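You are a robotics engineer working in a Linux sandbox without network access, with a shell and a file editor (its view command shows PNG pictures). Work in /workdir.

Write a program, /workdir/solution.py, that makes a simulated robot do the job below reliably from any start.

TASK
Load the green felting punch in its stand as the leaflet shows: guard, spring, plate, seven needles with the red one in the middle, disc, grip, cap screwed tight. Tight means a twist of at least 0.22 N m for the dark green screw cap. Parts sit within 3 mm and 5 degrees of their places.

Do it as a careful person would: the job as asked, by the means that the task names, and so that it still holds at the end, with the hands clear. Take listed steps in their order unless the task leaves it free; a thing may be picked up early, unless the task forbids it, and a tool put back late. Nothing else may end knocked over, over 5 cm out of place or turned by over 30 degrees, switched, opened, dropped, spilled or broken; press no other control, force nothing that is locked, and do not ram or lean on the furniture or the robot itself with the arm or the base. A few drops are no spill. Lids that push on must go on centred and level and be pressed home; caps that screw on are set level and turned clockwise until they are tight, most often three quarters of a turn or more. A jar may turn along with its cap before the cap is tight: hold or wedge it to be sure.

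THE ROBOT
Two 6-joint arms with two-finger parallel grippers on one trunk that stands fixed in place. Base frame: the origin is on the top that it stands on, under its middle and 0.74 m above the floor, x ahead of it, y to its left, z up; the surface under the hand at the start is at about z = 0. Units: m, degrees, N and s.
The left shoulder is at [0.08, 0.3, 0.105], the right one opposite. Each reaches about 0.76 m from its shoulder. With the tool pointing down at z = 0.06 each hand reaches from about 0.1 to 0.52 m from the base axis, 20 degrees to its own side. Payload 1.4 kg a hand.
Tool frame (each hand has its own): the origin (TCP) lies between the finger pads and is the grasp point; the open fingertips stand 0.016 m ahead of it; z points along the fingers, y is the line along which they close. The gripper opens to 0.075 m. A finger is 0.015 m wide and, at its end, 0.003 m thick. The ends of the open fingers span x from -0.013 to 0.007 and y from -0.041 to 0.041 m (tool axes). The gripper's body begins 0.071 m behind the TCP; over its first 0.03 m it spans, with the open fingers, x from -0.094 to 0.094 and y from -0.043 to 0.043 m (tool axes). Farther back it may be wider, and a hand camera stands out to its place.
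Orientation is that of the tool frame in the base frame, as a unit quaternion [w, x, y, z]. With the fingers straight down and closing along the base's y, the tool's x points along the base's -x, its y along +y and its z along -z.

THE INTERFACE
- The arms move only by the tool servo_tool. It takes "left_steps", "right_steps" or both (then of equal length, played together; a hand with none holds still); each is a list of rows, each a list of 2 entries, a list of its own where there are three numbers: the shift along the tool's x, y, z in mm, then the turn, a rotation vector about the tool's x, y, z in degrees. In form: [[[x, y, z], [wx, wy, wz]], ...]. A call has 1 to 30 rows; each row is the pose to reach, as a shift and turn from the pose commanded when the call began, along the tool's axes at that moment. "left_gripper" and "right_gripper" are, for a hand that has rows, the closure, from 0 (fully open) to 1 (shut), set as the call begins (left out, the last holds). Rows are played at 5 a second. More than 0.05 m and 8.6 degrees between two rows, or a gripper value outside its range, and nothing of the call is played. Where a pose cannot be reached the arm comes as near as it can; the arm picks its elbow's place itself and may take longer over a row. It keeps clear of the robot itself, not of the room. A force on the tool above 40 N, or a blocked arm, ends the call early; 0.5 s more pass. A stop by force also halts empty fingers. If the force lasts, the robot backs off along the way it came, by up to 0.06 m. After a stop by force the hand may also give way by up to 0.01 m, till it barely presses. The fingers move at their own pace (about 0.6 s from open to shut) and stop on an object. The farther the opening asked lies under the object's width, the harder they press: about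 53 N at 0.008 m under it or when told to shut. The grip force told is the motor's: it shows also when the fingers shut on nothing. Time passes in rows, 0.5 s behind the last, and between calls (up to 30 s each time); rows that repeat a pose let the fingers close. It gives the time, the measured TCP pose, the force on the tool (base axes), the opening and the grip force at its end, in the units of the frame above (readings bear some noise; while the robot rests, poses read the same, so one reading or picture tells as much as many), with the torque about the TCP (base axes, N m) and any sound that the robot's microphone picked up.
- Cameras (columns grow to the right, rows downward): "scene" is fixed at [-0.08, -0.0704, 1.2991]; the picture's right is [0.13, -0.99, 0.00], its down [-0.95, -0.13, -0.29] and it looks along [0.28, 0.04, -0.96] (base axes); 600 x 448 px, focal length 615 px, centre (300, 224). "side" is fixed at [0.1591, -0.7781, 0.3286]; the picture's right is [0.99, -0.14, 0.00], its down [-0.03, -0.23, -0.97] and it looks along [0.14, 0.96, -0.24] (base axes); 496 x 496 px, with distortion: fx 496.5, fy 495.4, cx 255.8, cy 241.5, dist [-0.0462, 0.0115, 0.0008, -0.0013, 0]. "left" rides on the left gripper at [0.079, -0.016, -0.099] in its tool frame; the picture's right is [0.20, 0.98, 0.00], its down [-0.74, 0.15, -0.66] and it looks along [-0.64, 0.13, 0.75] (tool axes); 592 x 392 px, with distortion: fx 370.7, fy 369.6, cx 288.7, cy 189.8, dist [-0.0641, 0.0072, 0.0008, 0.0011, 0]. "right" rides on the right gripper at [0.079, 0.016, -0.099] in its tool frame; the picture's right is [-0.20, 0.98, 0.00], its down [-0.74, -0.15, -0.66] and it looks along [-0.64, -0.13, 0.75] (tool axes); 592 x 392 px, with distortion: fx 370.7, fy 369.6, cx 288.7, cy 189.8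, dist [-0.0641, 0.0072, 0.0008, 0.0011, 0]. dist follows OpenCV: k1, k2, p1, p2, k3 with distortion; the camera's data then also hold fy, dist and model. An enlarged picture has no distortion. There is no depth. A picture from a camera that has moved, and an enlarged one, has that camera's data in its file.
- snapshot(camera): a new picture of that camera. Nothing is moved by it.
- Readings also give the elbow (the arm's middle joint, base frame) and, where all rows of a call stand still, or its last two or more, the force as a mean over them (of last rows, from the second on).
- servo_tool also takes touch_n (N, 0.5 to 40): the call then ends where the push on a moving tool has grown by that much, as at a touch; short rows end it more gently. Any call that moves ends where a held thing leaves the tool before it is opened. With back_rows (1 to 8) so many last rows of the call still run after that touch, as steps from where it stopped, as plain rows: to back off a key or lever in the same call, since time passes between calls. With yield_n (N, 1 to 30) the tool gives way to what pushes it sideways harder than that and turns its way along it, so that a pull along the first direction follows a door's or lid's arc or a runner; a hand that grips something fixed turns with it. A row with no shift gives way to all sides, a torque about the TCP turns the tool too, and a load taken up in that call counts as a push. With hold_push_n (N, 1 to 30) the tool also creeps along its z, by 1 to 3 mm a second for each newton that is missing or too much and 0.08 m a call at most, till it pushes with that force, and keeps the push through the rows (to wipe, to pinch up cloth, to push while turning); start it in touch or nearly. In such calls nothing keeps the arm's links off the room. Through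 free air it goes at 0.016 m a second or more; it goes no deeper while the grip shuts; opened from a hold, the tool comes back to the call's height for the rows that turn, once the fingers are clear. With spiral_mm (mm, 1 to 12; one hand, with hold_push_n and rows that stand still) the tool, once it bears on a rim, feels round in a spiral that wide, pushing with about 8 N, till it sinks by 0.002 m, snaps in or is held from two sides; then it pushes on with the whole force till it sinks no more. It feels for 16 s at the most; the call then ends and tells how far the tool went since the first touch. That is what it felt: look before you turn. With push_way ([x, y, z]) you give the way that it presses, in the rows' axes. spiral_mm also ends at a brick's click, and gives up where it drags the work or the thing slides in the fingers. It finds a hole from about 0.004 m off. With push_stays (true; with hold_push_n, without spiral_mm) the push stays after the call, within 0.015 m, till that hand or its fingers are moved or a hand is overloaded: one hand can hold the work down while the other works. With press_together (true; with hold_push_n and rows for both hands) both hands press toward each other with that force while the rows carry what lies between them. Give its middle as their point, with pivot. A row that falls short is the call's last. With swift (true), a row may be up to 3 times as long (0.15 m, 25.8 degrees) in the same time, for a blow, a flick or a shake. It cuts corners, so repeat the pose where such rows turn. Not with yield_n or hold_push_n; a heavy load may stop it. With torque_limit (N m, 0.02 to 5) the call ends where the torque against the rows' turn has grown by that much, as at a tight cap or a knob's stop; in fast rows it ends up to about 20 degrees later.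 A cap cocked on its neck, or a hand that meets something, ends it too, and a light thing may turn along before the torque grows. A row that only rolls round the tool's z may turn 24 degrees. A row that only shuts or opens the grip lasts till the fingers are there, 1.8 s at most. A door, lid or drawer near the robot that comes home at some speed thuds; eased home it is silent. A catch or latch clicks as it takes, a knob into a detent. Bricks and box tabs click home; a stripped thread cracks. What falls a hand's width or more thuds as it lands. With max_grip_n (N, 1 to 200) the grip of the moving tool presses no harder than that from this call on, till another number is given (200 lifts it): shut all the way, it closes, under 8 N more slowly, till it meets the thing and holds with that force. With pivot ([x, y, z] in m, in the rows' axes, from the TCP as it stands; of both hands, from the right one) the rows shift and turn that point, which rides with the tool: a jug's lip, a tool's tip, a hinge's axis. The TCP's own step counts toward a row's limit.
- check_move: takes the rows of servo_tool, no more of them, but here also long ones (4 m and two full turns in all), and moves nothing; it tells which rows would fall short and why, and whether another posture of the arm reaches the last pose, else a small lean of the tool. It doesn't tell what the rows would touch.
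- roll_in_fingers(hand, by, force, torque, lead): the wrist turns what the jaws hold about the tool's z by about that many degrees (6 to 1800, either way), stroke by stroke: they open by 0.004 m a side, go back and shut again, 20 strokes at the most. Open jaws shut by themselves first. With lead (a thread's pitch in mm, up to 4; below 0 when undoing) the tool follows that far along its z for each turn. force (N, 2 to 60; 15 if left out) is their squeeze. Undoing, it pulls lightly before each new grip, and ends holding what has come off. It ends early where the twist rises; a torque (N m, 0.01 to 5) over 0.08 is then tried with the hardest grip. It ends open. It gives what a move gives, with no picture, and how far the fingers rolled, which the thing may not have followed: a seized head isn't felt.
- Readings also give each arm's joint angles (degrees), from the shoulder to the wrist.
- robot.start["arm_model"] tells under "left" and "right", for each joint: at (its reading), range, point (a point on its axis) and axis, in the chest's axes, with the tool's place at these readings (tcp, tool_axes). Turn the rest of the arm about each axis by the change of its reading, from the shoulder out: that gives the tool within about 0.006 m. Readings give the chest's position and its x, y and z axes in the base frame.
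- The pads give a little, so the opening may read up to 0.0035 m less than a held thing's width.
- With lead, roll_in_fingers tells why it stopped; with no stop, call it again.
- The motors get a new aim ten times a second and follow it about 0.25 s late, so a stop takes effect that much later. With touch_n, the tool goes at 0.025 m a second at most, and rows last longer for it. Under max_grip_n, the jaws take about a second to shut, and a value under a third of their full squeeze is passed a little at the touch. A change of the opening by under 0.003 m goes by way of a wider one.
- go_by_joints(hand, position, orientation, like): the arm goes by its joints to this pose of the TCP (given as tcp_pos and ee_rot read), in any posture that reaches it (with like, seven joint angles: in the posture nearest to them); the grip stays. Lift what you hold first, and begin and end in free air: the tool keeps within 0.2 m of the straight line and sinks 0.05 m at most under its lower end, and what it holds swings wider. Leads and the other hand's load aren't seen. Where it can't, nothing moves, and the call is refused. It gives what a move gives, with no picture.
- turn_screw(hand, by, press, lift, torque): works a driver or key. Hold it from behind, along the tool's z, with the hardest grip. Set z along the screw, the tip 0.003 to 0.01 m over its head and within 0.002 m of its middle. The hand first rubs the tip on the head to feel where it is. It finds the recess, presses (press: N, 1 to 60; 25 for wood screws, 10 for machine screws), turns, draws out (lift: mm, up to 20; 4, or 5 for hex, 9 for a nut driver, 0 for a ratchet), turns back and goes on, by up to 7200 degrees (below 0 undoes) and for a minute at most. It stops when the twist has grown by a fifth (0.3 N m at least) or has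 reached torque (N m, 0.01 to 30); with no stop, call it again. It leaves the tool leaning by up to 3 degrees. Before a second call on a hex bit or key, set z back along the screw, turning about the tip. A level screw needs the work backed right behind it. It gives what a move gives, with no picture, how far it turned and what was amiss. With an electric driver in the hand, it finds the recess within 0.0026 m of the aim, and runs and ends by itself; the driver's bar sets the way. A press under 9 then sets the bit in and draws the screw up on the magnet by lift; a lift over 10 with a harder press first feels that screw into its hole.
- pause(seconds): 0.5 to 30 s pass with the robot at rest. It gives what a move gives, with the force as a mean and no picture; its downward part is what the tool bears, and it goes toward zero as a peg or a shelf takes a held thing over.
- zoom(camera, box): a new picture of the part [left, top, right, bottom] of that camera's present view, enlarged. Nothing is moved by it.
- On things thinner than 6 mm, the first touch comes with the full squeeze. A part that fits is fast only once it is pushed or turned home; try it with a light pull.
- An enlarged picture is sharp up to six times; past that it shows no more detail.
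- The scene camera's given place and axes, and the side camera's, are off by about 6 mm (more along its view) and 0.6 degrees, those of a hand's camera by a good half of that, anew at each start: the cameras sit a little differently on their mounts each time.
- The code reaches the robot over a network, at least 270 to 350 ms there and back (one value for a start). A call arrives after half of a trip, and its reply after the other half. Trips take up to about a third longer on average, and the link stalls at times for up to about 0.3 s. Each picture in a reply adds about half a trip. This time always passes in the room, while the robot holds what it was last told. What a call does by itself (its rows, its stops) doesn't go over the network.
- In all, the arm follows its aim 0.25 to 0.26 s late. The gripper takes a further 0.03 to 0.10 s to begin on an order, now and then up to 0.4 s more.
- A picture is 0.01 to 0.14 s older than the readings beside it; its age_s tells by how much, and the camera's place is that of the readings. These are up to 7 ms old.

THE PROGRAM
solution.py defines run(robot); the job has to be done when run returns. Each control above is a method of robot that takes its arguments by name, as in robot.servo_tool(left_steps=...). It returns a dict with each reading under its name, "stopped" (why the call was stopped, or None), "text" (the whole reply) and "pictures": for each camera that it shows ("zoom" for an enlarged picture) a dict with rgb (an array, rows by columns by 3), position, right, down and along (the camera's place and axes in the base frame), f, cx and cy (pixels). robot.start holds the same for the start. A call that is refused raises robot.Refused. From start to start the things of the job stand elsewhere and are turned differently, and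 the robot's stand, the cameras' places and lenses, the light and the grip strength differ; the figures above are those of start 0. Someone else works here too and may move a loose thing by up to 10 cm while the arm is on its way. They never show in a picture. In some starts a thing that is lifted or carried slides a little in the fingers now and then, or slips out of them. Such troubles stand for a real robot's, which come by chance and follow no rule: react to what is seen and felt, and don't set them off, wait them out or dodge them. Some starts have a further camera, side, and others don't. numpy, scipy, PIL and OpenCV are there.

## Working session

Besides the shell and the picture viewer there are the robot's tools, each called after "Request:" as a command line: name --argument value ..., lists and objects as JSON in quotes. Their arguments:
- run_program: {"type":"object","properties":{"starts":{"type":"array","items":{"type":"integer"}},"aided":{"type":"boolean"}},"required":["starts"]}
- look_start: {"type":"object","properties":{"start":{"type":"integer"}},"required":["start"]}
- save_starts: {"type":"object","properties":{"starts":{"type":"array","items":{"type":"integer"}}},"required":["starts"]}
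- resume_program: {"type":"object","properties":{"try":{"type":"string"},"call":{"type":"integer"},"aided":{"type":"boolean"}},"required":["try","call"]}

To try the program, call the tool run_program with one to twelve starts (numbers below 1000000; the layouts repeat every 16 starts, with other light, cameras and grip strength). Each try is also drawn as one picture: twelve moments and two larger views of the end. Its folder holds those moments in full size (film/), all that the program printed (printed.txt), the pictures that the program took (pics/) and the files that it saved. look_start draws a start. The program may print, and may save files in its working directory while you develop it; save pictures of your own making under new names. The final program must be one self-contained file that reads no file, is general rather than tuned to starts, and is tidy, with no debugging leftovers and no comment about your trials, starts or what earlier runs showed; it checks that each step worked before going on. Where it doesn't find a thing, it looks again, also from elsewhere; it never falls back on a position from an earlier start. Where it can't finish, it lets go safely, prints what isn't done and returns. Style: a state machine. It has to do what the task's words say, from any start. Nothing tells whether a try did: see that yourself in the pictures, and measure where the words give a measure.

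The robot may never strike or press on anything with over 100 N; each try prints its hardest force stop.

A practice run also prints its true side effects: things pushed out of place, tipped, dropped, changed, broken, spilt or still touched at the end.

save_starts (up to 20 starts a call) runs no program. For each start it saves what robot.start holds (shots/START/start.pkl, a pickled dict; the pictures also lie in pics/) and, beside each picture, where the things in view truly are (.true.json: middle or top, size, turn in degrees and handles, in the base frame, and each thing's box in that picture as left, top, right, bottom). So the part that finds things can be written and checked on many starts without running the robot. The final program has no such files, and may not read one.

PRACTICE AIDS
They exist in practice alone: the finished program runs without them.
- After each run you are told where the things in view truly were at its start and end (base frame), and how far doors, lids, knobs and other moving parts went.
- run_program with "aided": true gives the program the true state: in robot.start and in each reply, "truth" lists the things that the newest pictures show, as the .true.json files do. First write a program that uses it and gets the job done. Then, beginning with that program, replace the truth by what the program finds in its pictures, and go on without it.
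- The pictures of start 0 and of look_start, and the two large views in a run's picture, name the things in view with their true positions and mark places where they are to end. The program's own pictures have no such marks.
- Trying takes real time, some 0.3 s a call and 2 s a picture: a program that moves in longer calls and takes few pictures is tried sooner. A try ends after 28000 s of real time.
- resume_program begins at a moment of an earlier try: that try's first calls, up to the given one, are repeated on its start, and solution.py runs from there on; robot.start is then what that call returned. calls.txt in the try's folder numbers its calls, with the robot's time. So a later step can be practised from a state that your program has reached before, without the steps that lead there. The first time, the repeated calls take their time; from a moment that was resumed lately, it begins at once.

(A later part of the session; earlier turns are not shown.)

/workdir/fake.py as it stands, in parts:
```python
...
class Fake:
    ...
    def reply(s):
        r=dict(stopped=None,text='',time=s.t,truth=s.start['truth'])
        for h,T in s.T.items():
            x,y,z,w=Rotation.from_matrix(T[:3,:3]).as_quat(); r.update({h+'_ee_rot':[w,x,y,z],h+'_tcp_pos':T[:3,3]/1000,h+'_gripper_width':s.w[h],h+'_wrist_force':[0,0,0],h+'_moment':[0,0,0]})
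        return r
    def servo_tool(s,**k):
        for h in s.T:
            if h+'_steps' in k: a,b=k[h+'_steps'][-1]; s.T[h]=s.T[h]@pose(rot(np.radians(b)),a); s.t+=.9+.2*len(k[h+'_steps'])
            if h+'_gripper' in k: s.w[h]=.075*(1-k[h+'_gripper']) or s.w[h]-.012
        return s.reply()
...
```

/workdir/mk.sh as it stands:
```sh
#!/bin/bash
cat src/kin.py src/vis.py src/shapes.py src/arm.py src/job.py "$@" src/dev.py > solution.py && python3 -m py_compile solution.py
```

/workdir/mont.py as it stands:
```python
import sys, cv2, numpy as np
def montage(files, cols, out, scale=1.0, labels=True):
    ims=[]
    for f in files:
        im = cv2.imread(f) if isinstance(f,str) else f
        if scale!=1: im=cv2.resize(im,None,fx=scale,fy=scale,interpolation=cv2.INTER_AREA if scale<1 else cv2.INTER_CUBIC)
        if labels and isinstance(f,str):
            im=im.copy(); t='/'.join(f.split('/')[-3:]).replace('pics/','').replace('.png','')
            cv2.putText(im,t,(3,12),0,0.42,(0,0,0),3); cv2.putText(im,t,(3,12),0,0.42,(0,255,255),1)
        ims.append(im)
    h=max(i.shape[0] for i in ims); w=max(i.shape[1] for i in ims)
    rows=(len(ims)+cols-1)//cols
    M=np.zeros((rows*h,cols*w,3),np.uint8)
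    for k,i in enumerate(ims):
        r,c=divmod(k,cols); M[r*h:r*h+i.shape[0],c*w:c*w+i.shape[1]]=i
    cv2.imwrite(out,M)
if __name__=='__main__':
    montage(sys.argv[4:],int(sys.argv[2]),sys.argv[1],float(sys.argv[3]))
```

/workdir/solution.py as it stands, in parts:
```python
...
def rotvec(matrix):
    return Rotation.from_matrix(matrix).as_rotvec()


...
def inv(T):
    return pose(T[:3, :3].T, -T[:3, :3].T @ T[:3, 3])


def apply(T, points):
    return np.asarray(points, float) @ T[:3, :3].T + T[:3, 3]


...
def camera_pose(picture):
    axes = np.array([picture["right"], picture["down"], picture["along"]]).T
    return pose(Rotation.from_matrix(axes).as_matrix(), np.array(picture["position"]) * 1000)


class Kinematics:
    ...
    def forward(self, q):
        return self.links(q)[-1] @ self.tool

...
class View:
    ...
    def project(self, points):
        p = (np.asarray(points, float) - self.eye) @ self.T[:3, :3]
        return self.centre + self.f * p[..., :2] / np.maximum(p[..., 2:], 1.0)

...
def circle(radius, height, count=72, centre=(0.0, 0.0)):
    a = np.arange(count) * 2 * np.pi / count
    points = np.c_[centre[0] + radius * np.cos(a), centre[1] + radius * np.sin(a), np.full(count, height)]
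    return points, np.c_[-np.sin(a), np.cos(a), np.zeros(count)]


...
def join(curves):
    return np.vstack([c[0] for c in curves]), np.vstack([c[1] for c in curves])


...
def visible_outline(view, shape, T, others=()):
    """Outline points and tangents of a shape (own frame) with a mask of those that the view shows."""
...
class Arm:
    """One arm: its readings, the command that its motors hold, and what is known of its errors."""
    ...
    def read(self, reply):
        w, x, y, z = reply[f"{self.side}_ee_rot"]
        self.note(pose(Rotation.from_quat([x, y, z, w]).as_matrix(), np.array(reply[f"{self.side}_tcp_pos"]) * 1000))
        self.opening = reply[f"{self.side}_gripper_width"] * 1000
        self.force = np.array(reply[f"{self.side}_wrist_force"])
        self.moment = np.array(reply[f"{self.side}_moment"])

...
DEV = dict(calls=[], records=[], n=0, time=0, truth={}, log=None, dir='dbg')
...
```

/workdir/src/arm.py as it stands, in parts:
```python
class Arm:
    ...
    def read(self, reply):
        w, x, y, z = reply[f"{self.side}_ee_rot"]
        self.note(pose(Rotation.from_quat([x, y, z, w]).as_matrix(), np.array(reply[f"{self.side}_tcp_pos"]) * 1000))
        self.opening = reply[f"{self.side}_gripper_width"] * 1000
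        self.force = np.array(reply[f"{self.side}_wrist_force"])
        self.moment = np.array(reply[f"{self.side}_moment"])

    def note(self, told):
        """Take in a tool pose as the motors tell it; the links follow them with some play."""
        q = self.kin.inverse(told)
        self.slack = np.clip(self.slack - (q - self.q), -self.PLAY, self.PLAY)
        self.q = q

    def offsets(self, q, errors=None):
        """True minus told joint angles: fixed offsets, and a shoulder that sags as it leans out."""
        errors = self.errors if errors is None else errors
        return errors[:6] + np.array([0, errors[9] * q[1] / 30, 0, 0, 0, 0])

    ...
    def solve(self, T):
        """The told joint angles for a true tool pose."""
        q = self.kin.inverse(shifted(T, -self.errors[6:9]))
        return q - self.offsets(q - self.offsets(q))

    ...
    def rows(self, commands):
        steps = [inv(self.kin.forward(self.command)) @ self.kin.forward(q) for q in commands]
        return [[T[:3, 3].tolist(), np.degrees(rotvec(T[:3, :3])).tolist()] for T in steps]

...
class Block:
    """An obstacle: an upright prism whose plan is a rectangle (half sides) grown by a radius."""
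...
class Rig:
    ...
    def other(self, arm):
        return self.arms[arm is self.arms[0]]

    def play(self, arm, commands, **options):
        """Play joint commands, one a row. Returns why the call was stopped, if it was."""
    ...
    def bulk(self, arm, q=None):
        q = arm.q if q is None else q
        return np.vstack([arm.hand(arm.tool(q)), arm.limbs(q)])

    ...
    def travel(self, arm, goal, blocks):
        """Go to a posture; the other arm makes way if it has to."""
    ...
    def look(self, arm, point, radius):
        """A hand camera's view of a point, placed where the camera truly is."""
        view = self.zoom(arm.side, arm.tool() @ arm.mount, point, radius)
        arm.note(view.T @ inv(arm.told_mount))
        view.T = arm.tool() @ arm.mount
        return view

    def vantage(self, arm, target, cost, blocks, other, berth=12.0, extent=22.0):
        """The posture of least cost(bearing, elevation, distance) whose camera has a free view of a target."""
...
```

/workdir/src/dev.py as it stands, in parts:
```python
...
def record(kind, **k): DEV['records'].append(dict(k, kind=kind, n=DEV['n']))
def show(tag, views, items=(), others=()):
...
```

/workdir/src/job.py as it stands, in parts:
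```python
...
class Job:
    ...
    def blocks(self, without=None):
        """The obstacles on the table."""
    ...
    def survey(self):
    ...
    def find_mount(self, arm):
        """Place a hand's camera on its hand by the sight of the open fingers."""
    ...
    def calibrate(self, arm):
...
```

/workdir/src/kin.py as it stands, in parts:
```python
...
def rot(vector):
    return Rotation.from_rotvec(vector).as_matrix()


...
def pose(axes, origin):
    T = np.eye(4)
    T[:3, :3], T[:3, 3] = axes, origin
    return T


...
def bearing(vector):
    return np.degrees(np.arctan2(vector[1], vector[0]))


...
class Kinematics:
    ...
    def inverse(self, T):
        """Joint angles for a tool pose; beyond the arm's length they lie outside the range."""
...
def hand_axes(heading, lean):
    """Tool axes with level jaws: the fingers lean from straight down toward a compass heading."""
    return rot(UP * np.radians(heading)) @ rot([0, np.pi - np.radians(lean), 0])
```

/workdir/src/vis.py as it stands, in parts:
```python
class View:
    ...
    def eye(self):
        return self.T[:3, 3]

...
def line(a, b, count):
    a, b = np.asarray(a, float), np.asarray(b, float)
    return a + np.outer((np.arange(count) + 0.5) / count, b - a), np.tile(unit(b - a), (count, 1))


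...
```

```bash
cd /workdir && grep -v -e trim -e register runs/010_start0/notes.txt | cut -c1-170; echo; grep -e mount -e errors -e seen -e placed -e real -e STOP -e gripped runs/010_start7/notes.txt; tail -32 runs/010_start7/notes.txt | grep -v register
```

```text
[1] mount left [-2.62  4.09  4.5 ] 0.97
[4] mount right [ 0.26  1.75 -2.68] 0.95
[15] calibrate left [62.77 20.58 70.95 80.57 88.72 -9.14] [-4.95 -2.77  3.51] [-2.07  2.29  1.35] 0.8
[18] calibrate left [61.63 37.39 52.02 81.94 86.1  -8.57] [-1.16  0.09 -0.22] [-0.49  0.16 -0.2 ] 0.86
[21] calibrate left [ 57.5   25.83  77.35  75.87  87.48 -52.71] [-1.93  1.1   0.07] [-0.33  0.34 -0.15] 0.87
[24] calibrate left [62.53  8.68 98.29 64.   86.41 -7.75] [-0.84 -1.86 -0.54] [-0.33  0.48 -0.17] 0.89
[27] calibrate left [63.27 26.53 69.88 67.62 93.57 22.01] [-0.19 -1.37  0.19] [-0.41  0.3   0.  ] 0.87
[30] calibrate left [61.9  36.58 53.42 80.95 86.39 -8.48] [-0.22  0.06 -0.09] [-0.3   0.59  0.06] 0.88
[30] errors left [ 0.54  0.24 -0.01  0.85  2.36 -1.01  2.52 -3.75 -1.01  0.06] [0.79 1.08 0.44 0.16 0.12 0.08]
[35] calibrate right [ 48.32  -9.66 102.87  79.01  88.11 -13.55] [ 4.14 15.9  10.15] [ 2.32 -3.36 -1.26] 0.75
[38] calibrate right [51.55  7.86 95.03 73.34 90.87 -9.48] [-0.76 -0.45 -1.36] [ 0.41 -0.72 -0.22] 0.84
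[41] calibrate right [ 58.64 -10.2  112.32  53.82 104.76  35.29] [0.78 0.2  2.23] [ 0.3  -0.69 -0.52] 0.8
[44] calibrate right [ 52.2  -14.51 122.05  60.16  90.16  -8.64] [-0.44 -1.28 -0.25] [ 0.44  0.21 -0.49] 0.82
[47] calibrate right [ 51.2    2.13 105.37  68.12  91.4  -39.57] [-0.47 -1.57 -0.3 ] [ 0.19  0.12 -0.02] 0.83
[50] calibrate right [51.87  8.49 84.51 82.6  91.33 -8.89] [0.28 0.17 0.06] [0.22 0.11 0.07] 0.84
[50] errors right [-0.27  0.53  0.32  3.63 -1.34 -1.5  14.67 -2.97 -1.3  -0.19] [0.44 0.74 1.28 0.22 0.25 0.16]
[52] grasp plan guard 2.02 left (20, -20)
[56] seen guard [ 0.2   0.5  -2.02] 0.03 0.9
[59] at grasp [0.36 0.1  1.09]
[60] gripped 32.6
[69] measure guard foot [ -0.77   2.44 101.71] tilt [-3.44  0.91] change [-0.26  2.   -0.15] [0.74 0.73]
[74] measure guard foot [ 0.46  0.99 98.  ] tilt [ 0.1  -0.02] change [0.36 0.66 0.85] [0.71 0.73]
[77] measure guard foot [-0.16  0.31 98.25] tilt [0.33 0.12] change [-0.45  0.58  0.28] [0.73 0.74]
[78] lowered [ 0.01  0.02 86.73] [ 5.5 -8.1  4.3]
[80] measure guard foot [-0.53  0.66 86.36] tilt [ 0.41 -0.01] change [-0.54  0.65 -0.37] [0.73 0.68]
[84] lowered [-0.75  0.77 62.72] [ 4.8 -8.1  2.5]
[86] measure guard foot [-0.71  0.73 63.02] tilt [0.14 0.05] change [ 0.04 -0.03  0.3 ] [0.78 0.71]
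[91] placed guard [ 2.84  3.47 15.9 ] 1.14 [0. 0.] [([0.264, -0.079, 0.069], 6, [0.049, 0.088]), ([0.127, 0.062, 0.012], 0, [0.0, 0.024])]
[91] grasp plan spring 0.14 left (20, -70)
[95] seen spring [-3.39  0.73  3.94] 1.51 0.64
[98] at grasp [ 0.21 -0.99  0.25]
[99] gripped 31.4
[108] measure spring foot [ 2.7  -5.3  98.23] tilt [0.29 0.29] change [ 3.13 -5.78 -3.93] [0.59 0.56]
[116] measure spring foot [-1.3   1.66 97.14] tilt [ 0.63 -0.3 ] change [-0.8   0.84  0.32] [0.6  0.54]
[123] measure spring foot [-0.08 -0.05 97.57] tilt [ 0.21 -0.24] change [-0.46  0.53  0.66] [0.6  0.54]
[124] lowered [-0.36  0.49 87.66] [ 3.2 -8.3  3. ]
[126] measure spring foot [-0.66  1.01 87.68] tilt [ 0.12 -0.29] change [-0.3   0.53  0.02] [0.55 0.48]
[129] lowered [ 0.72 -2.26 85.65] [ 4.3 -6.5  5.6]
[131] measure spring foot [-0.14 -1.01 85.22] tilt [ 1.31 -2.59] change [-0.86  1.25 -0.43] [0.51 0.44]
[138] placed spring [-1.26  0.89 55.32] 2.8 [0.7  0.43] [([0.264, -0.079, 0.067], 0, [0.055, 0.079])]
[138] grasp plan plate 1.59 left (20, 10)
[144] seen plate [ 0.45  1.21 -0.4 ] 0.4 0.91
[146] at grasp [ 1.63 -0.73 -0.55]
[147] gripped 38.5
[156] measure plate foot [ -2.02   2.91 101.27] tilt [-0.05 -0.87] change [-1.08  1.01 -1.03] [0.78 0.69]
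[164] measure plate foot [-0.69  1.36 96.25] tilt [-0.12 -0.25] change [-0.46  0.98  0.06] [0.77 0.7 ]
[169] measure plate foot [-0.45  0.49 97.4 ] tilt [-0.15  0.02] change [-0.43  0.69  0.88] [0.78 0.69]
[170] lowered [-0.27  0.16 89.15] [ 4.5 -7.3  2.7]
[172] measure plate foot [-0.6   0.67 88.6 ] tilt [-0.13  0.12] change [-0.33  0.51 -0.55] [0.76 0.53]
[173] lowered [-0.48 -0.11 81.7 ] [ 3.8 -7.4  2.4]
[175] measure plate foot [-0.57  0.59 82.15] tilt [-0.24  0.29] change [-0.09  0.71  0.45] [0.77 0.45]
[179] placed plate [-2.61  1.28 81.24] 3.32 [0.48 0.3 ] [([0.264, -0.079, 0.093], 0, [0.08, 0.105])]
[179] grasp plan disc 1.31 right (20, 40)
[185] seen disc [ 0.14  1.08 -0.35] 0.34 0.85
[190] at grasp [0.82 0.49 2.53]
[191] gripped 31.4
[200] measure disc foot [ -1.5   -2.22 118.79] tilt [-0.05  0.  ] change [-0.6  -1.01  2.64] [0.74 0.2 ]
[208] measure disc foot [  0.19   0.16 106.66] tilt [0.24 0.18] change [ 0.43  0.58 -2.57] [0.71 0.6 ]
[209] lowered [  1.33   1.51 106.05] [ 0.  -0.2  2.7]
[211] measure disc foot [  1.31   2.01 106.37] tilt [0.03 0.05] change [-0.02  0.49  0.32] [0.73 0.61]
[212] lowered [  1.99   2.73 105.04] [0.7 0.3 3.1]
[214] measure disc foot [  3.19   2.86 107.99] tilt [-2.89  1.75] change [1.19 0.13 2.95] [0.38 0.2 ]
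[218] placed disc [  2.36   3.57 103.6 ] 12.02 [0.64 0.75] [([0.266, -0.078, 0.11], 12, [0.099, 0.121])]
[218] grasp plan grip 2.24 right (25, 70)
[222] seen grip [-1.43 -0.97 -1.26] 0.39 0.85
[227] at grasp [-0.   -0.28 -0.2 ]
[228] gripped 48.8
[237] measure grip foot [ -0.28  -0.47 129.78] tilt [ 0.27 -0.07] change [-0.03 -0.01  2.57] [0.67 0.28]
[240] measure grip foot [  0.27   0.42 119.51] tilt [0.13 0.05] change [ 0.3   0.41 -2.05] [0.72 0.33]
[241] lowered [  0.14   0.44 113.17] [2.5 3.  3.1]
[243] measure grip foot [  0.26   0.53 113.4 ] tilt [ 0.08 -0.03] change [0.12 0.09 0.22] [0.76 0.32]
[244] lowered [-0.03  0.19 61.21] [-0.8 -0.7  3. ]
[246] measure grip foot [ 1.6   1.94 61.05] tilt [-1.04 -1.  ] change [ 1.62  1.75 -0.16] [0.43 0.48]
[250] placed grip [ 0.3   1.76 61.72] 0.84 [0.53 0.69] [([0.265, -0.079, 0.07], 0, [0.06, 0.08])]
[250] grasp plan cap 0.04 right (20, 10)
[254] seen cap [-0.22 -2.6  -1.36] 0.13 0.83
[259] at grasp [0.64 0.28 0.29]
[260] gripped 48.5
[269] measure cap foot [ -1.14  -1.47 128.16] tilt [ 3.44 -2.38] change [-1.25 -0.91  1.54] [0.3  0.58]
[274] measure cap foot [  0.75  -0.66 117.49] tilt [3.15 1.63] change [ 0.56 -0.64 -3.55] [0.43 0.33]
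[281] measure cap foot [ -1.63   1.02 121.33] tilt [1.68 0.8 ] change [-0.94  1.68  1.25] [0.27 0.31]
[285] measure cap foot [ -0.02   0.33 122.94] tilt [-1.18 -0.57] change [-0.1   0.28  1.86] [0.42 0.36]
[286] lowered [  0.74   0.94 111.93] [1.8 4.5 3.1]
[288] measure cap foot [  1.15   1.17 111.51] tilt [-2.94 -1.6 ] change [ 0.41  0.22 -0.42] [0.52 0.46]
[289] lowered [  4.07   5.23 107.29] [ 0.8  0.3 11.9]
[291] measure cap foot [  3.09   3.75 107.55] tilt [-1.31 -0.85] change [-0.98 -1.48  0.26] [0.42 0.72]
[295] placed cap [ 1.66  0.27 89.26] 2.71 [0.6  0.44] [([0.265, -0.08, 0.111], 0, [0.089, 0.133])]
[299] real 667.09 cpu 16.88

[1] mount left [-0.3  -0.82  0.19] 0.96
[4] mount right [ 4.08  0.68 -2.98] 0.89
[30] errors left [  0.78   0.61  -0.57  -2.46   2.17  -1.24 -12.34  -1.97   0.31  -0.04] [0.81 1.28 0.42 0.17 0.12 0.18]
[50] errors right [  0.6   -0.    -0.87  -5.83   0.76  -1.83 -27.64   1.46  -1.33   0.09] [1.03 0.5  0.25 0.07 0.05 0.08]
[56] seen guard [ 0.5   3.27 -0.63] 0.26 0.88
[61] gripped 32.5
[93] placed guard [-4.38  0.76 18.95] 1.58 [0. 0.] [([0.265, -0.08, 0.038], 0, [0.02, 0.055]), ([0.216, 0.058, 0.012], 0, [0.0, 0.024])]
[99] seen spring [-0.44 -0.33 -1.45] 0.53 0.6
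[102] gripped 31.5
[137] placed spring [-0.73 -1.33 55.79] 1.86 [0.53 0.36] [([0.265, -0.08, 0.067], 0, [0.055, 0.079])]
[141] seen plate [ 0.44  1.59 -1.89] 0.71 0.88
[146] gripped 38.5
[176] placed plate [ 0.49 -2.93 77.96] 1.88 [0.54 0.31] [([0.265, -0.08, 0.093], 0, [0.08, 0.105])]
[182] seen disc [ 0.67  3.26 -0.09] 0.56 0.86
[188] gripped 31.8
[211] placed disc [ 2.68 -2.61 98.01] 3.01 [0.06 0.37] [([0.265, -0.08, 0.107], 0, [0.1, 0.114])]
[217] seen grip [1.86 4.32 1.12] 0.63 0.87
[221] gripped 48.0
[247] placed grip [-1.02  0.32 61.14] 1.06 [0.63 0.82] [([0.264, -0.08, 0.07], 0, [0.06, 0.08])]
[253] seen cap [-1.63  0.22 -0.62] 0.12 0.9
[258] STOP ["right hand out of reach, approached as far as the arm can: row 7 (row 7: the arm would meet the robot's body; short by 0.003 m and 0.0 degrees)"]
[275] seen cap [-1.12 -0.33 -0.5 ] 0.17 0.93
[280] STOP ["right hand out of reach, approached as far as the arm can: row 8 (row 8: the arm would meet the robot's body; short by 0.003 m and 0.0 degrees)"]
[324] placed cap [-8.12 -0.99 78.69] 3.16 [0.27 0.17] [([0.244, -0.236, 0.022], 0, [0.0, 0.044])]
[328] real 651.03 cpu 20.42
[300]    trim [-0.57  1.01 -0.92 -0.22  0.05  0.03] [0.   0.18 0.   0.   0.   1.82]
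[301]    trim [-0.12  0.23 -0.25 -0.3  -0.32  1.59] None
[303] measure cap foot [ 11.83  -0.41 116.92] tilt [-3.72 -2.73] change [11.71 -0.18 -4.33] [0.06 0.07]
[303]    trim [-11.83   0.41   4.08  -2.89   3.6    4.81] [ 1.49  3.   -4.79  6.37  0.   -0.47]
[304]    trim [-1.48  0.67 -2.33  0.23  0.74  3.33] [ 0.    0.28  0.14  0.   -0.79 -2.82]
[305]    trim [-0.81  1.96 -0.71  0.76  0.39  0.83] [ 0.    0.    0.   -0.17 -0.66 -0.63]
[306]    trim [ 0.46  0.68 -0.62  0.41  0.    0.01] [ 0.    0.    0.   -0.17  0.    0.44]
[307]    trim [-0.22 -0.33 -0.68  0.17  0.15  0.6 ] None
[309] measure cap foot [ -7.87   6.51 113.73] tilt [7.13 0.  ] change [-8.08  6.18 -7.95] [0.19 0.15]
[309]    trim [ 7.87 -6.51  7.27 -0.2  -7.15 -3.19] [ 1.45 -5.03  4.25 -4.04  5.63  4.  ]
[310]    trim [ 0.61 -1.9  -1.62 -0.65  0.1  -0.1 ] [ 0.    0.27  0.    0.    0.   -3.7 ]
[311]    trim [-0.5   0.1   0.03  0.57  0.11 -3.55] [0.   0.   0.   0.   0.   0.75]
[312]    trim [-0.38 -0.31 -0.01  0.34  0.11 -2.76] None
[314] measure cap foot [ -9.82   3.83 114.49] tilt [7.09 3.02] change [-10.21   3.52  -6.52] [0.18 0.3 ]
[315] lowered [ -9.71   3.95 112.03] [3.7 3.7 3.3]
[317] measure cap foot [ -7.46   0.72 103.69] tilt [6.28 0.62] change [ 2.25 -3.23 -8.34] [0.16 0.08]
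[318] lowered [-7.21  0.97 88.71] [3.8 4.3 2.8]
[320] measure cap foot [-0.33  1.64 88.3 ] tilt [ 3.82 -1.8 ] change [ 6.89  0.67 -0.41] [0.17 0.17]
[324] placed cap [-8.12 -0.99 78.69] 3.16 [0.27 0.17] [([0.244, -0.236, 0.022], 0, [0.0, 0.044])]
[328] real 651.03 cpu 20.42
```

```bash
cd /workdir && d=runs/010_start0/dbg; python3 mont.py v/a.png 2 0.8 $d/0077* $d/0086* $d/0091* $d/0123* $d/0169* $d/0179* $d/0208* $d/0240* $d/0285* $d/0291*; sed -n '/^\[15[4-9]\]/p;/^\[16[0-9]\]/p;/^\[20[0-9]\]/p' runs/010_start0/notes.txt | cut -c1-150
```

```text
[155]   register left [-0.34  0.05 -0.93] 0.83
[156]   register right [-2.14 -0.01 -0.56] 0.84
[156] measure plate foot [ -2.02   2.91 101.27] tilt [-0.05 -0.87] change [-1.08  1.01 -1.03] [0.78 0.69]
[157]    trim [ 0.65 -0.28  2.63 -0.39 -0.17  0.08] [ 0.   -0.39  0.    0.    0.   -0.45]
[158]    trim [ 0.63 -0.33  2.63 -0.4  -0.16  0.15] [ 0.   -0.28 -0.12  0.    0.   -0.42]
[159]    trim [ 0.31 -0.5   2.63 -0.47 -0.03  0.54] [ 0.   -0.28 -0.12  0.    0.    0.  ]
[160]    trim [ 0.24 -0.38  1.98 -0.34  0.04  0.54] [ 0.   -0.29  0.    0.    0.    0.  ]
[161]    trim [ 0.23 -0.38  1.05 -0.24  0.1   0.56] [ 0.   -0.16  0.    0.    0.    0.  ]
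[163]   register left [-0.33  0.14 -1.26] 0.86
[164]   register right [-2.29  0.12 -0.62] 0.86
[164] measure plate foot [-0.69  1.36 96.25] tilt [-0.12 -0.25] change [-0.46  0.98  0.06] [0.77 0.7 ]
[164]    trim [ 0.69 -1.36  0.75 -0.25  0.12  0.53] [ 0.    0.    0.   -0.32  0.    0.  ]
[165]    trim [-0.61  0.97  0.99  0.11  0.33  0.57] [ 0.   -0.15  0.    0.25  0.    0.12]
[166]    trim [-0.46  0.71 -0.65  0.17  0.36  0.56] [0.   0.   0.19 0.   0.   0.12]
[167]    trim [0.02 0.2  0.47 0.06 0.23 0.37] None
[168]   register left [-0.27  0.05 -0.45] 0.86
[169]   register right [-2.05 -0.01 -0.66] 0.86
[169] measure plate foot [-0.45  0.49 97.4 ] tilt [-0.15  0.02] change [-0.43  0.69  0.88] [0.78 0.69]
[200]   register left [-0.67 -0.03 -0.94] 0.8
[200] measure disc foot [ -1.5   -2.22 118.79] tilt [-0.05  0.  ] change [-0.6  -1.01  2.64] [0.74 0.2 ]
[201]    trim [ 0.56  1.02  1.71  0.31 -0.19  0.35] [ 0.    0.   -0.26  0.    0.    0.26]
[202]    trim [ 0.77  0.83  1.48  0.19 -0.25  0.67] [ 0.    0.   -0.26  0.    0.    0.  ]
[203]    trim [-1.32 -1.43 -1.78 -0.27  0.19  0.74] [0.   0.   0.42 0.   0.   0.  ]
[204]    trim [ 1.31  1.67  2.2   0.43 -0.41  0.74] [ 0.    0.   -0.47  0.    0.    0.  ]
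[205]    trim [-1.23 -1.33 -1.59 -0.24  0.16  0.74] [0.   0.   0.39 0.   0.   0.  ]
[207]   register right [-0.2  -0.62 -0.06] 0.81
[208]   register left [-0.72 -0.05 -0.92] 0.79
[208] measure disc foot [  0.19   0.16 106.66] tilt [0.24 0.18] change [ 0.43  0.58 -2.57] [0.71 0.6 ]
[209] lowered [  1.33   1.51 106.05] [ 0.  -0.2  2.7]
```

View /workdir/v/a.png

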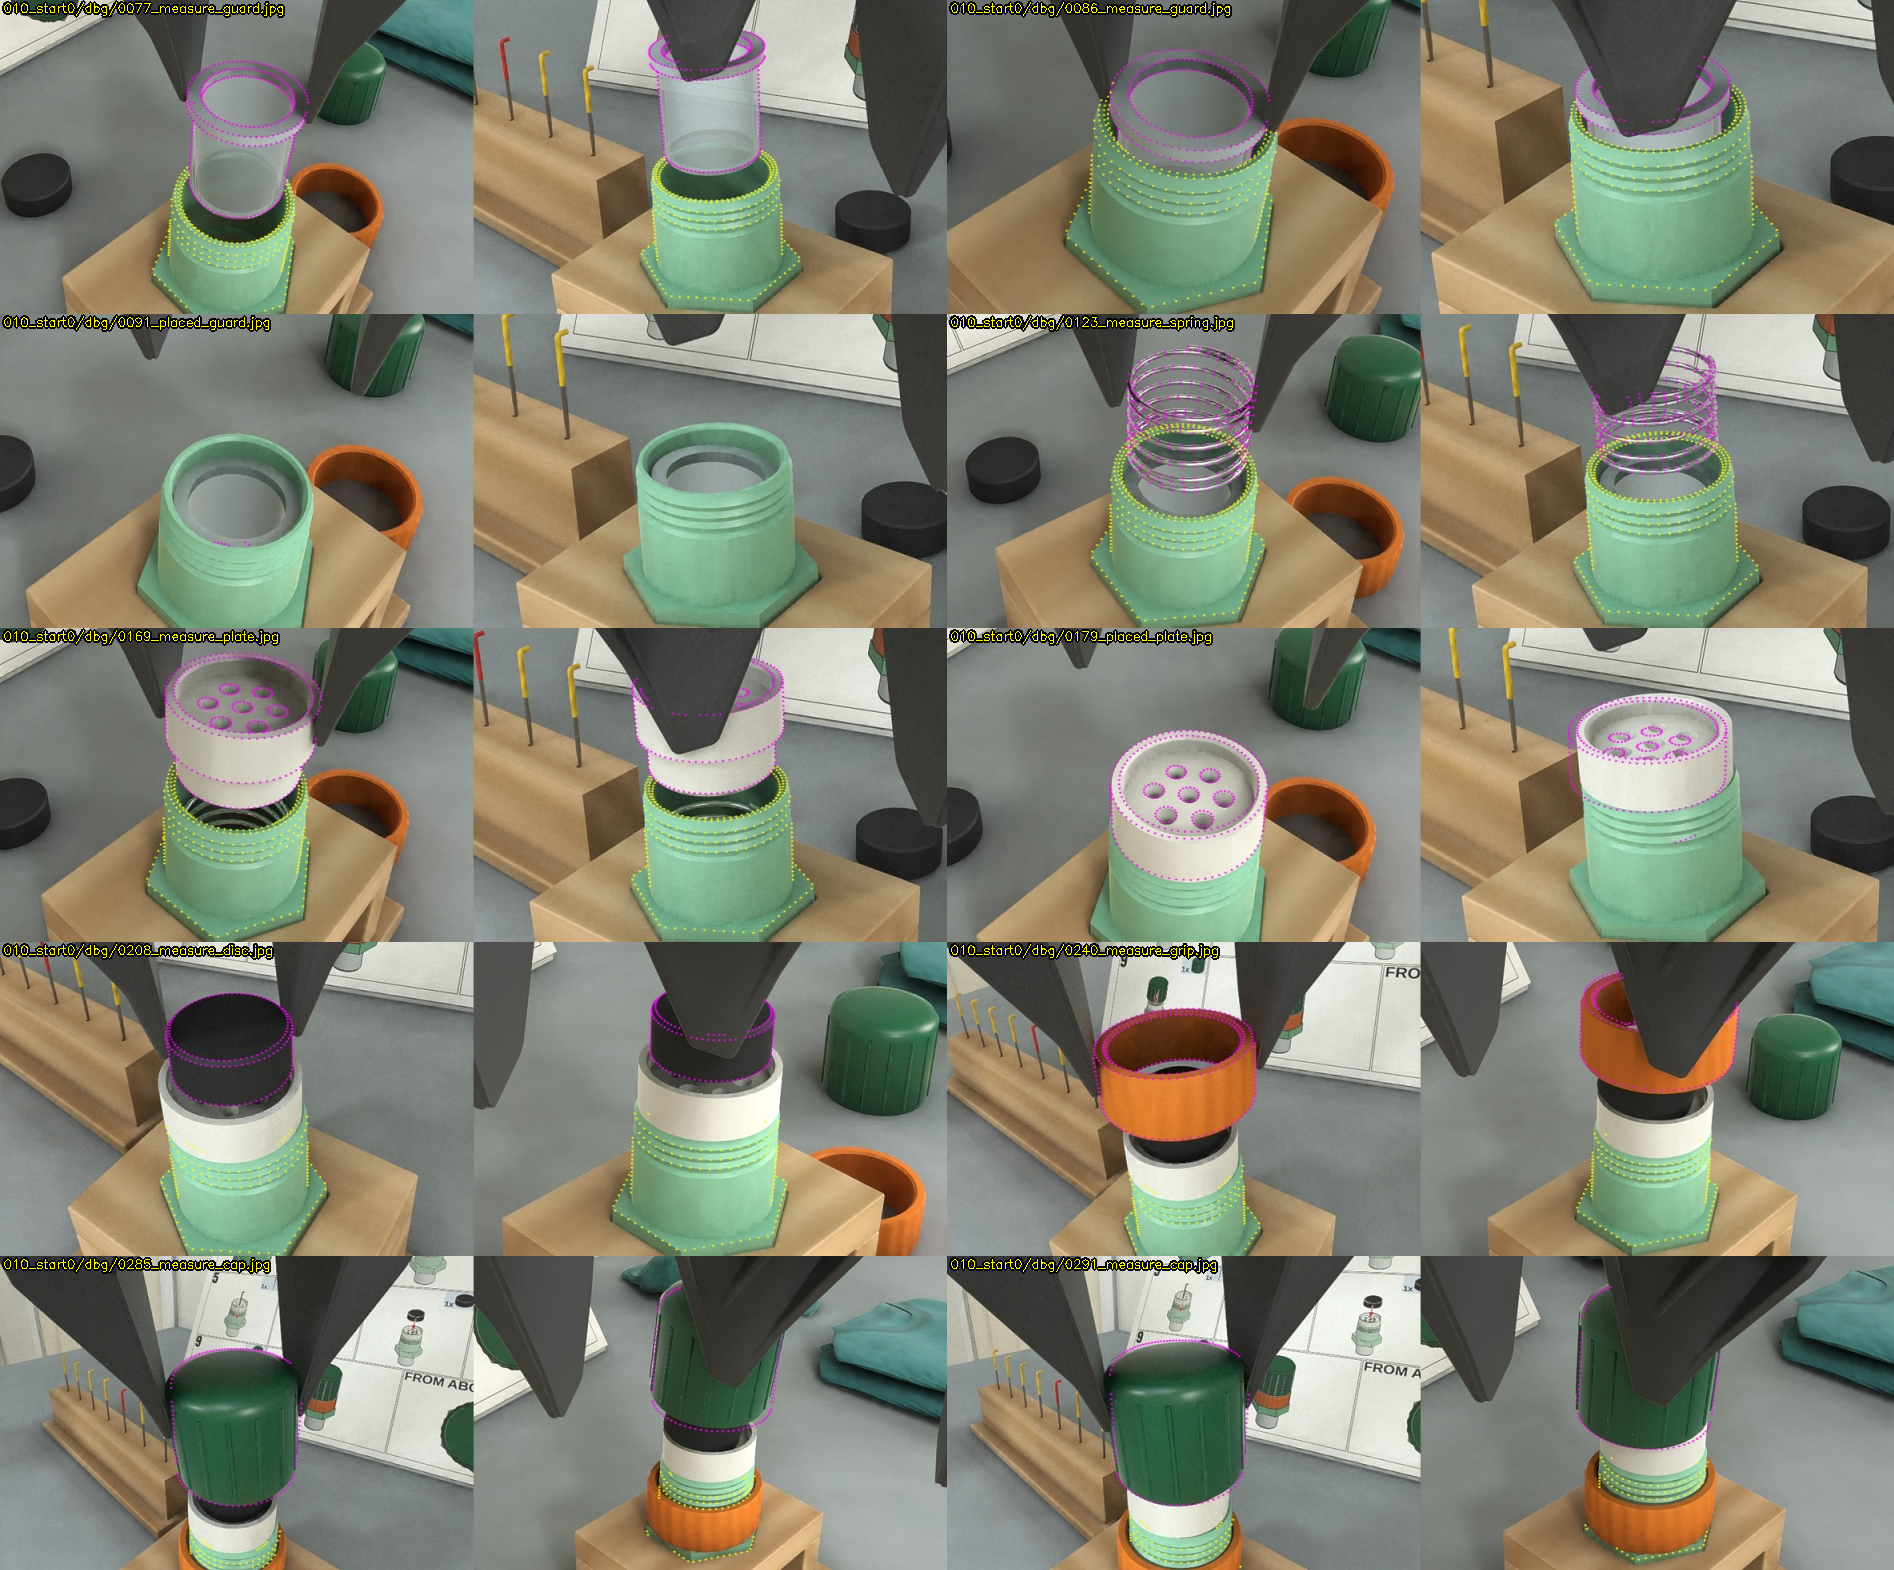

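```bash
cd /workdir && cat > lib.py <<'E'
import pickle,sys,glob,os,json,time
exec(compile(''.join(open(f'/workdir/src/{n}.py').read() for n in ('kin','vis','shapes','arm','scene','job','dev') if os.path.exists(f'/workdir/src/{n}.py')),'/workdir/solution.py','exec'))
from mont import montage
DEV['dir']='/workdir/v/dbg'; DEV['log']=sys.stdout
def calls(run):
    f=open(f'/workdir/runs/{run}/calls.pkl','rb'); start=pickle.load(f); out=[None]
    while True:
        try: c=pickle.load(f)
        except Exception: return start,out
        if not isinstance(c[2],str): out.append(c)
def pic(c):
    p=list(c[2]['pictures'].values())[0]; return dict(p,rgb=cv2.imdecode(p['rgb'],1))
def recs(run): return pickle.load(open(f'/workdir/runs/{run}/records.pkl','rb'))
def overlay(view,items,scale=1,others=()):
    im=cv2.resize(view.rgb[:,:,::-1],None,fx=scale,fy=scale,interpolation=cv2.INTER_CUBIC)
    for k,(sh,T) in enumerate(items):
        p,t,s=visible_outline(view,sh,T,others)
        for u in (view.project(apply(T,p[s]))+.5)*scale-.5: cv2.circle(im,tuple(np.round(u*16).astype(int)),12,(255,0,255),-1,cv2.LINE_AA,4)
    return np.ascontiguousarray(im[::-1,::-1]) if view.T[2,1]>0 else im
E
cat > a7.py <<'E'
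from lib import *
for run_ in ('010_start0','010_start7'):
    s,C=calls(run_)
    for h in ('left','right'):
        a=Arm(h,s); X=[];Y=[]
        for p,c in zip(C[1:],C[2:]):
            if p[0]=='servo_tool': a.read(p[2]); mv=h+'_steps' in p[1]
            if c[0]=='zoom' and c[1]['camera']==h:
                D=inv(a.kin.forward(a.q))@camera_pose(c[2]['pictures']['zoom'])@inv(a.told_mount); (X if mv else Y).append(np.r_[D[:3,3],np.degrees(rotvec(D[:3,:3]))])
        print(h,a.told_mount[:3,3],np.mean(X,0),np.std(X,0),np.mean(Y,0),np.std(Y,0))
    print({k:v for k,v in s['pictures']['left'].items() if k!='rgb'})
E
python3 a7.py
```

```text
left [ 79.38 -15.71 -97.93] [ 0.62 -0.41 -0.55  0.04  0.02 -0.06] [0.22 0.23 0.26 0.06 0.06 0.06] [ 0.71 -0.47 -0.68  0.06  0.04 -0.05] [0.12 0.08 0.09 0.04 0.02 0.03]
right [ 79.5   16.73 -99.18] [-0.62  0.19  0.13  0.03  0.01  0.01] [0.32 0.2  0.19 0.04 0.06 0.05] [-0.39  0.16  0.21  0.03  0.03  0.02] [0.19 0.12 0.16 0.05 0.05 0.03]
{'position': array([0.32, 0.28, 0.21]), 'right': array([-0.21,  0.98, -0.01]), 'down': array([0.74, 0.16, 0.65]), 'along': array([ 0.63,  0.13, -0.76]), 'f': 370.7, 'cx': 288.7, 'cy': 189.8, 'fy': 369.6, 'dist': array([-0.06,  0.01,  0.  ,  0.  ,  0.  ]), 'model': 'radial', 'age_s': 0.087}
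left [ 78.55 -16.18 -98.46] [ 0.65  0.49  0.02 -0.01 -0.07 -0.06] [0.31 0.14 0.17 0.03 0.04 0.05] [ 0.72  0.65  0.08 -0.02 -0.03 -0.07] [0.1  0.19 0.1  0.06 0.04 0.04]
right [ 78.67  16.69 -99.22] [-0.05 -0.37  0.36 -0.05  0.09 -0.04] [0.18 0.23 0.16 0.05 0.05 0.05] [-0.08 -0.39  0.38 -0.05  0.08 -0.04] [0.08 0.15 0.18 0.04 0.05 0.05]
{'position': array([0.32, 0.28, 0.22]), 'right': array([-0.21,  0.98, -0.01]), 'down': array([0.75, 0.16, 0.65]), 'along': array([ 0.63,  0.13, -0.76]), 'f': 370.7, 'cx': 288.7, 'cy': 189.8, 'fy': 369.6, 'dist': array([-0.06,  0.01,  0.  ,  0.  ,  0.  ]), 'model': 'radial', 'age_s': 0.031}
```

```bash
cd /workdir && cat > a8.py <<'E'
from lib import *
im=np.full((1000,1500,3),255,np.uint8)
for j in range(6):
    ox,oy=j%3*500+250,j//3*500+250
    for k in np.arange(-2,2.1,.5):
        c=(0,0,0) if k==0 else (220,220,220); cv2.line(im,(int(ox+k*120),oy-240),(int(ox+k*120),oy+240),c)
        if abs(k)<=1.2: cv2.line(im,(ox-240,int(oy+k*200)),(ox+240,int(oy+k*200)),c)
for run_ in sys.argv[1:]:
    last={h:np.zeros(6) for h in('left','right')}
    for r in recs(run_):
        if r['kind']!='follow': continue
        d=r['q']-r['before']
        for j in np.flatnonzero(r['way']):
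            if len(r['path'])>1 or r['stopped']: continue
            ox,oy=j%3*500+250,j//3*500+250; age=r['n']-last[r['side']][j]
            cv2.circle(im,(int(ox+(r['command']-r['before'])[j]*120),int(oy-d[j]*200)),3,(255,0,0) if age<=1 else (0,160,0) if age<=3 else (0,0,255),-1 if r['side']=='left' else 1) if abs(d[j])<1.2 else 0
        last[r['side']][abs(d)>.08]=r['n']
cv2.imwrite('v/a.png',im)
E
python3 a8.py 010_start0 010_start7
```

```text
(no output)
```

View /workdir/v/a.png

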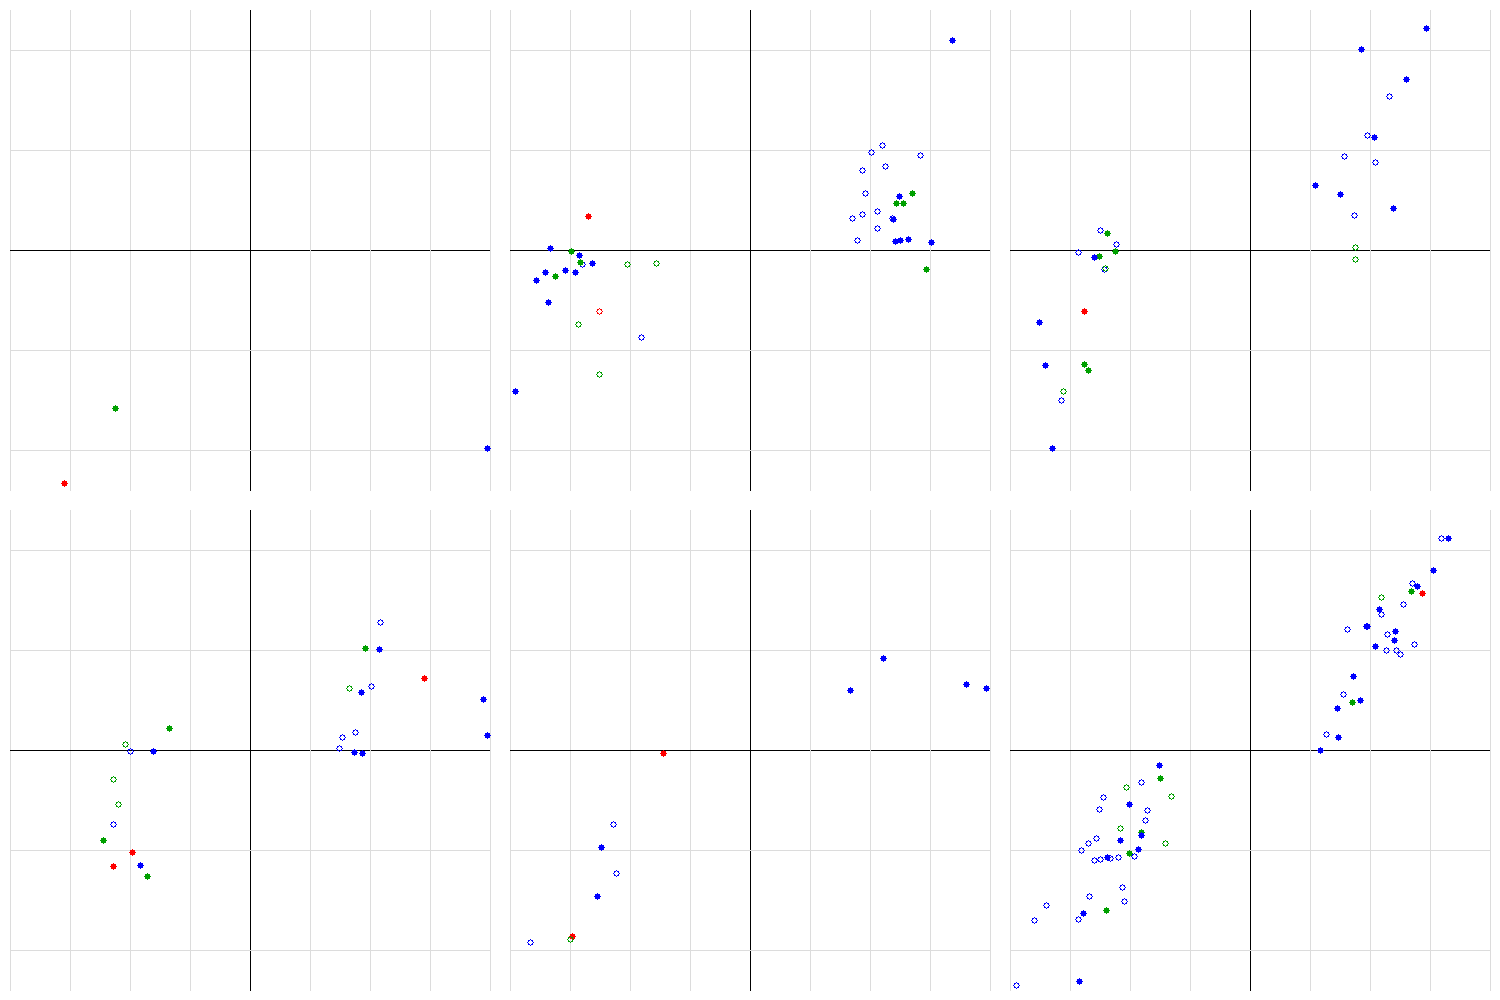

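```bash
cd /workdir && python3 - <<'E'
s=open('src/arm.py').read()
s=s.replace("        arm.note(view.T @ inv(arm.told_mount))\n","")
s=s.replace('''        w, x, y, z = reply[f"{self.side}_ee_rot"]
        self.note(pose(Rotation.from_quat([x, y, z, w]).as_matrix(), np.array(reply[f"{self.side}_tcp_pos"]) * 1000))
''','''        """Take in what the motors tell; the links follow them with some play."""
        w, x, y, z = reply[f"{self.side}_ee_rot"]
        axes = Rotation.from_quat([x, y, z, w]).as_matrix()
        q = self.kin.inverse(pose(axes, np.array(reply[f"{self.side}_tcp_pos"]) * 1000))
        self.q, self.slack = q, np.clip(self.slack - (q - self.q), -self.PLAY, self.PLAY)
''')
i=s.index("    def note(self, told)"); j=s.index("    def offsets(")
s=s[:i]+s[j:]
open('src/arm.py','w').write(s)
E
cat > exp/e7.py <<'E'
def run(robot):
    job = Job(robot); rig = job.rig; rng=np.random.default_rng(int(os.getcwd().split('start')[-1]))
    for arm in rig.arms:
        job.find_mount(arm)
        rig.travel(arm, arm.rest, [Block(np.eye(4), (2000, 2000), 0, 90)])
    job.survey()
    L,R=rig.arms
    job.calibrate(L)
    rack=job.places['rack']; b0=bearing(rack[:2,0])
    for y,db,e0 in ((-60,0,28),(0,-50,28),(60,30,44),(0,-10,44)):
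        t=apply(rack,[0,y,66])
        rig.travel(L,rig.vantage(L,t,lambda b,e,d:abs(b-b0-db)/10+abs(e-e0)/8+d/50,job.blocks(),rig.bulk(R)),job.blocks())
        for rad in (30,100):
            v=rig.look(L,t,rad); record('view',T=v.T,truth=DEV['last']['truth'])
    leaf=job.places['leaflet']@pose(rot([0,.42,0]),[0,0,0])
    for y,z in ((150,125),(50,125),(-50,125),(-150,215)):
        t=apply(leaf,[0,y,z]); a=L if y>0 else R; rig.travel(rig.other(a),rig.other(a).rest,job.blocks())
        try: rig.travel(a,rig.vantage(a,t,lambda b,e,d:abs(b)/20+abs(e-25)/8+d/50,job.blocks(),rig.bulk(rig.other(a)),berth=40),job.blocks())
        except Trouble: continue
        show('leaf',[rig.look(a,t,50)])
    rig.travel(L,L.solve(pose(hand_axes(-70,25),[200,-110,190])),[])
    rig.travel(R,R.solve(pose(hand_axes(-20,20),[330,-400,170])),[])
    Q={a:a.q for a in rig.arms}
    for k in range(170):
        A={}; q0={a:a.q for a in rig.arms}
        for a in rig.arms:
            j=rng.choice([1,2,3,3,4,2]); amp=np.zeros(6); amp[j]=rng.uniform(.8,3.2)*np.sign(rng.normal()+(Q[a]-a.q)[j]*2); A[a]=amp
        r=robot.servo_tool(**{a.side+'_steps':a.rows([a.q+A[a],a.q]) for a in rig.arms})
        for a in rig.arms:
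            a.command=a.q; a.read(r); record('pulse',side=a.side,amp=A[a],d=a.q-q0[a],t=r['time'])
E
./mk.sh exp/e7.py
```

```text
(no output)
```

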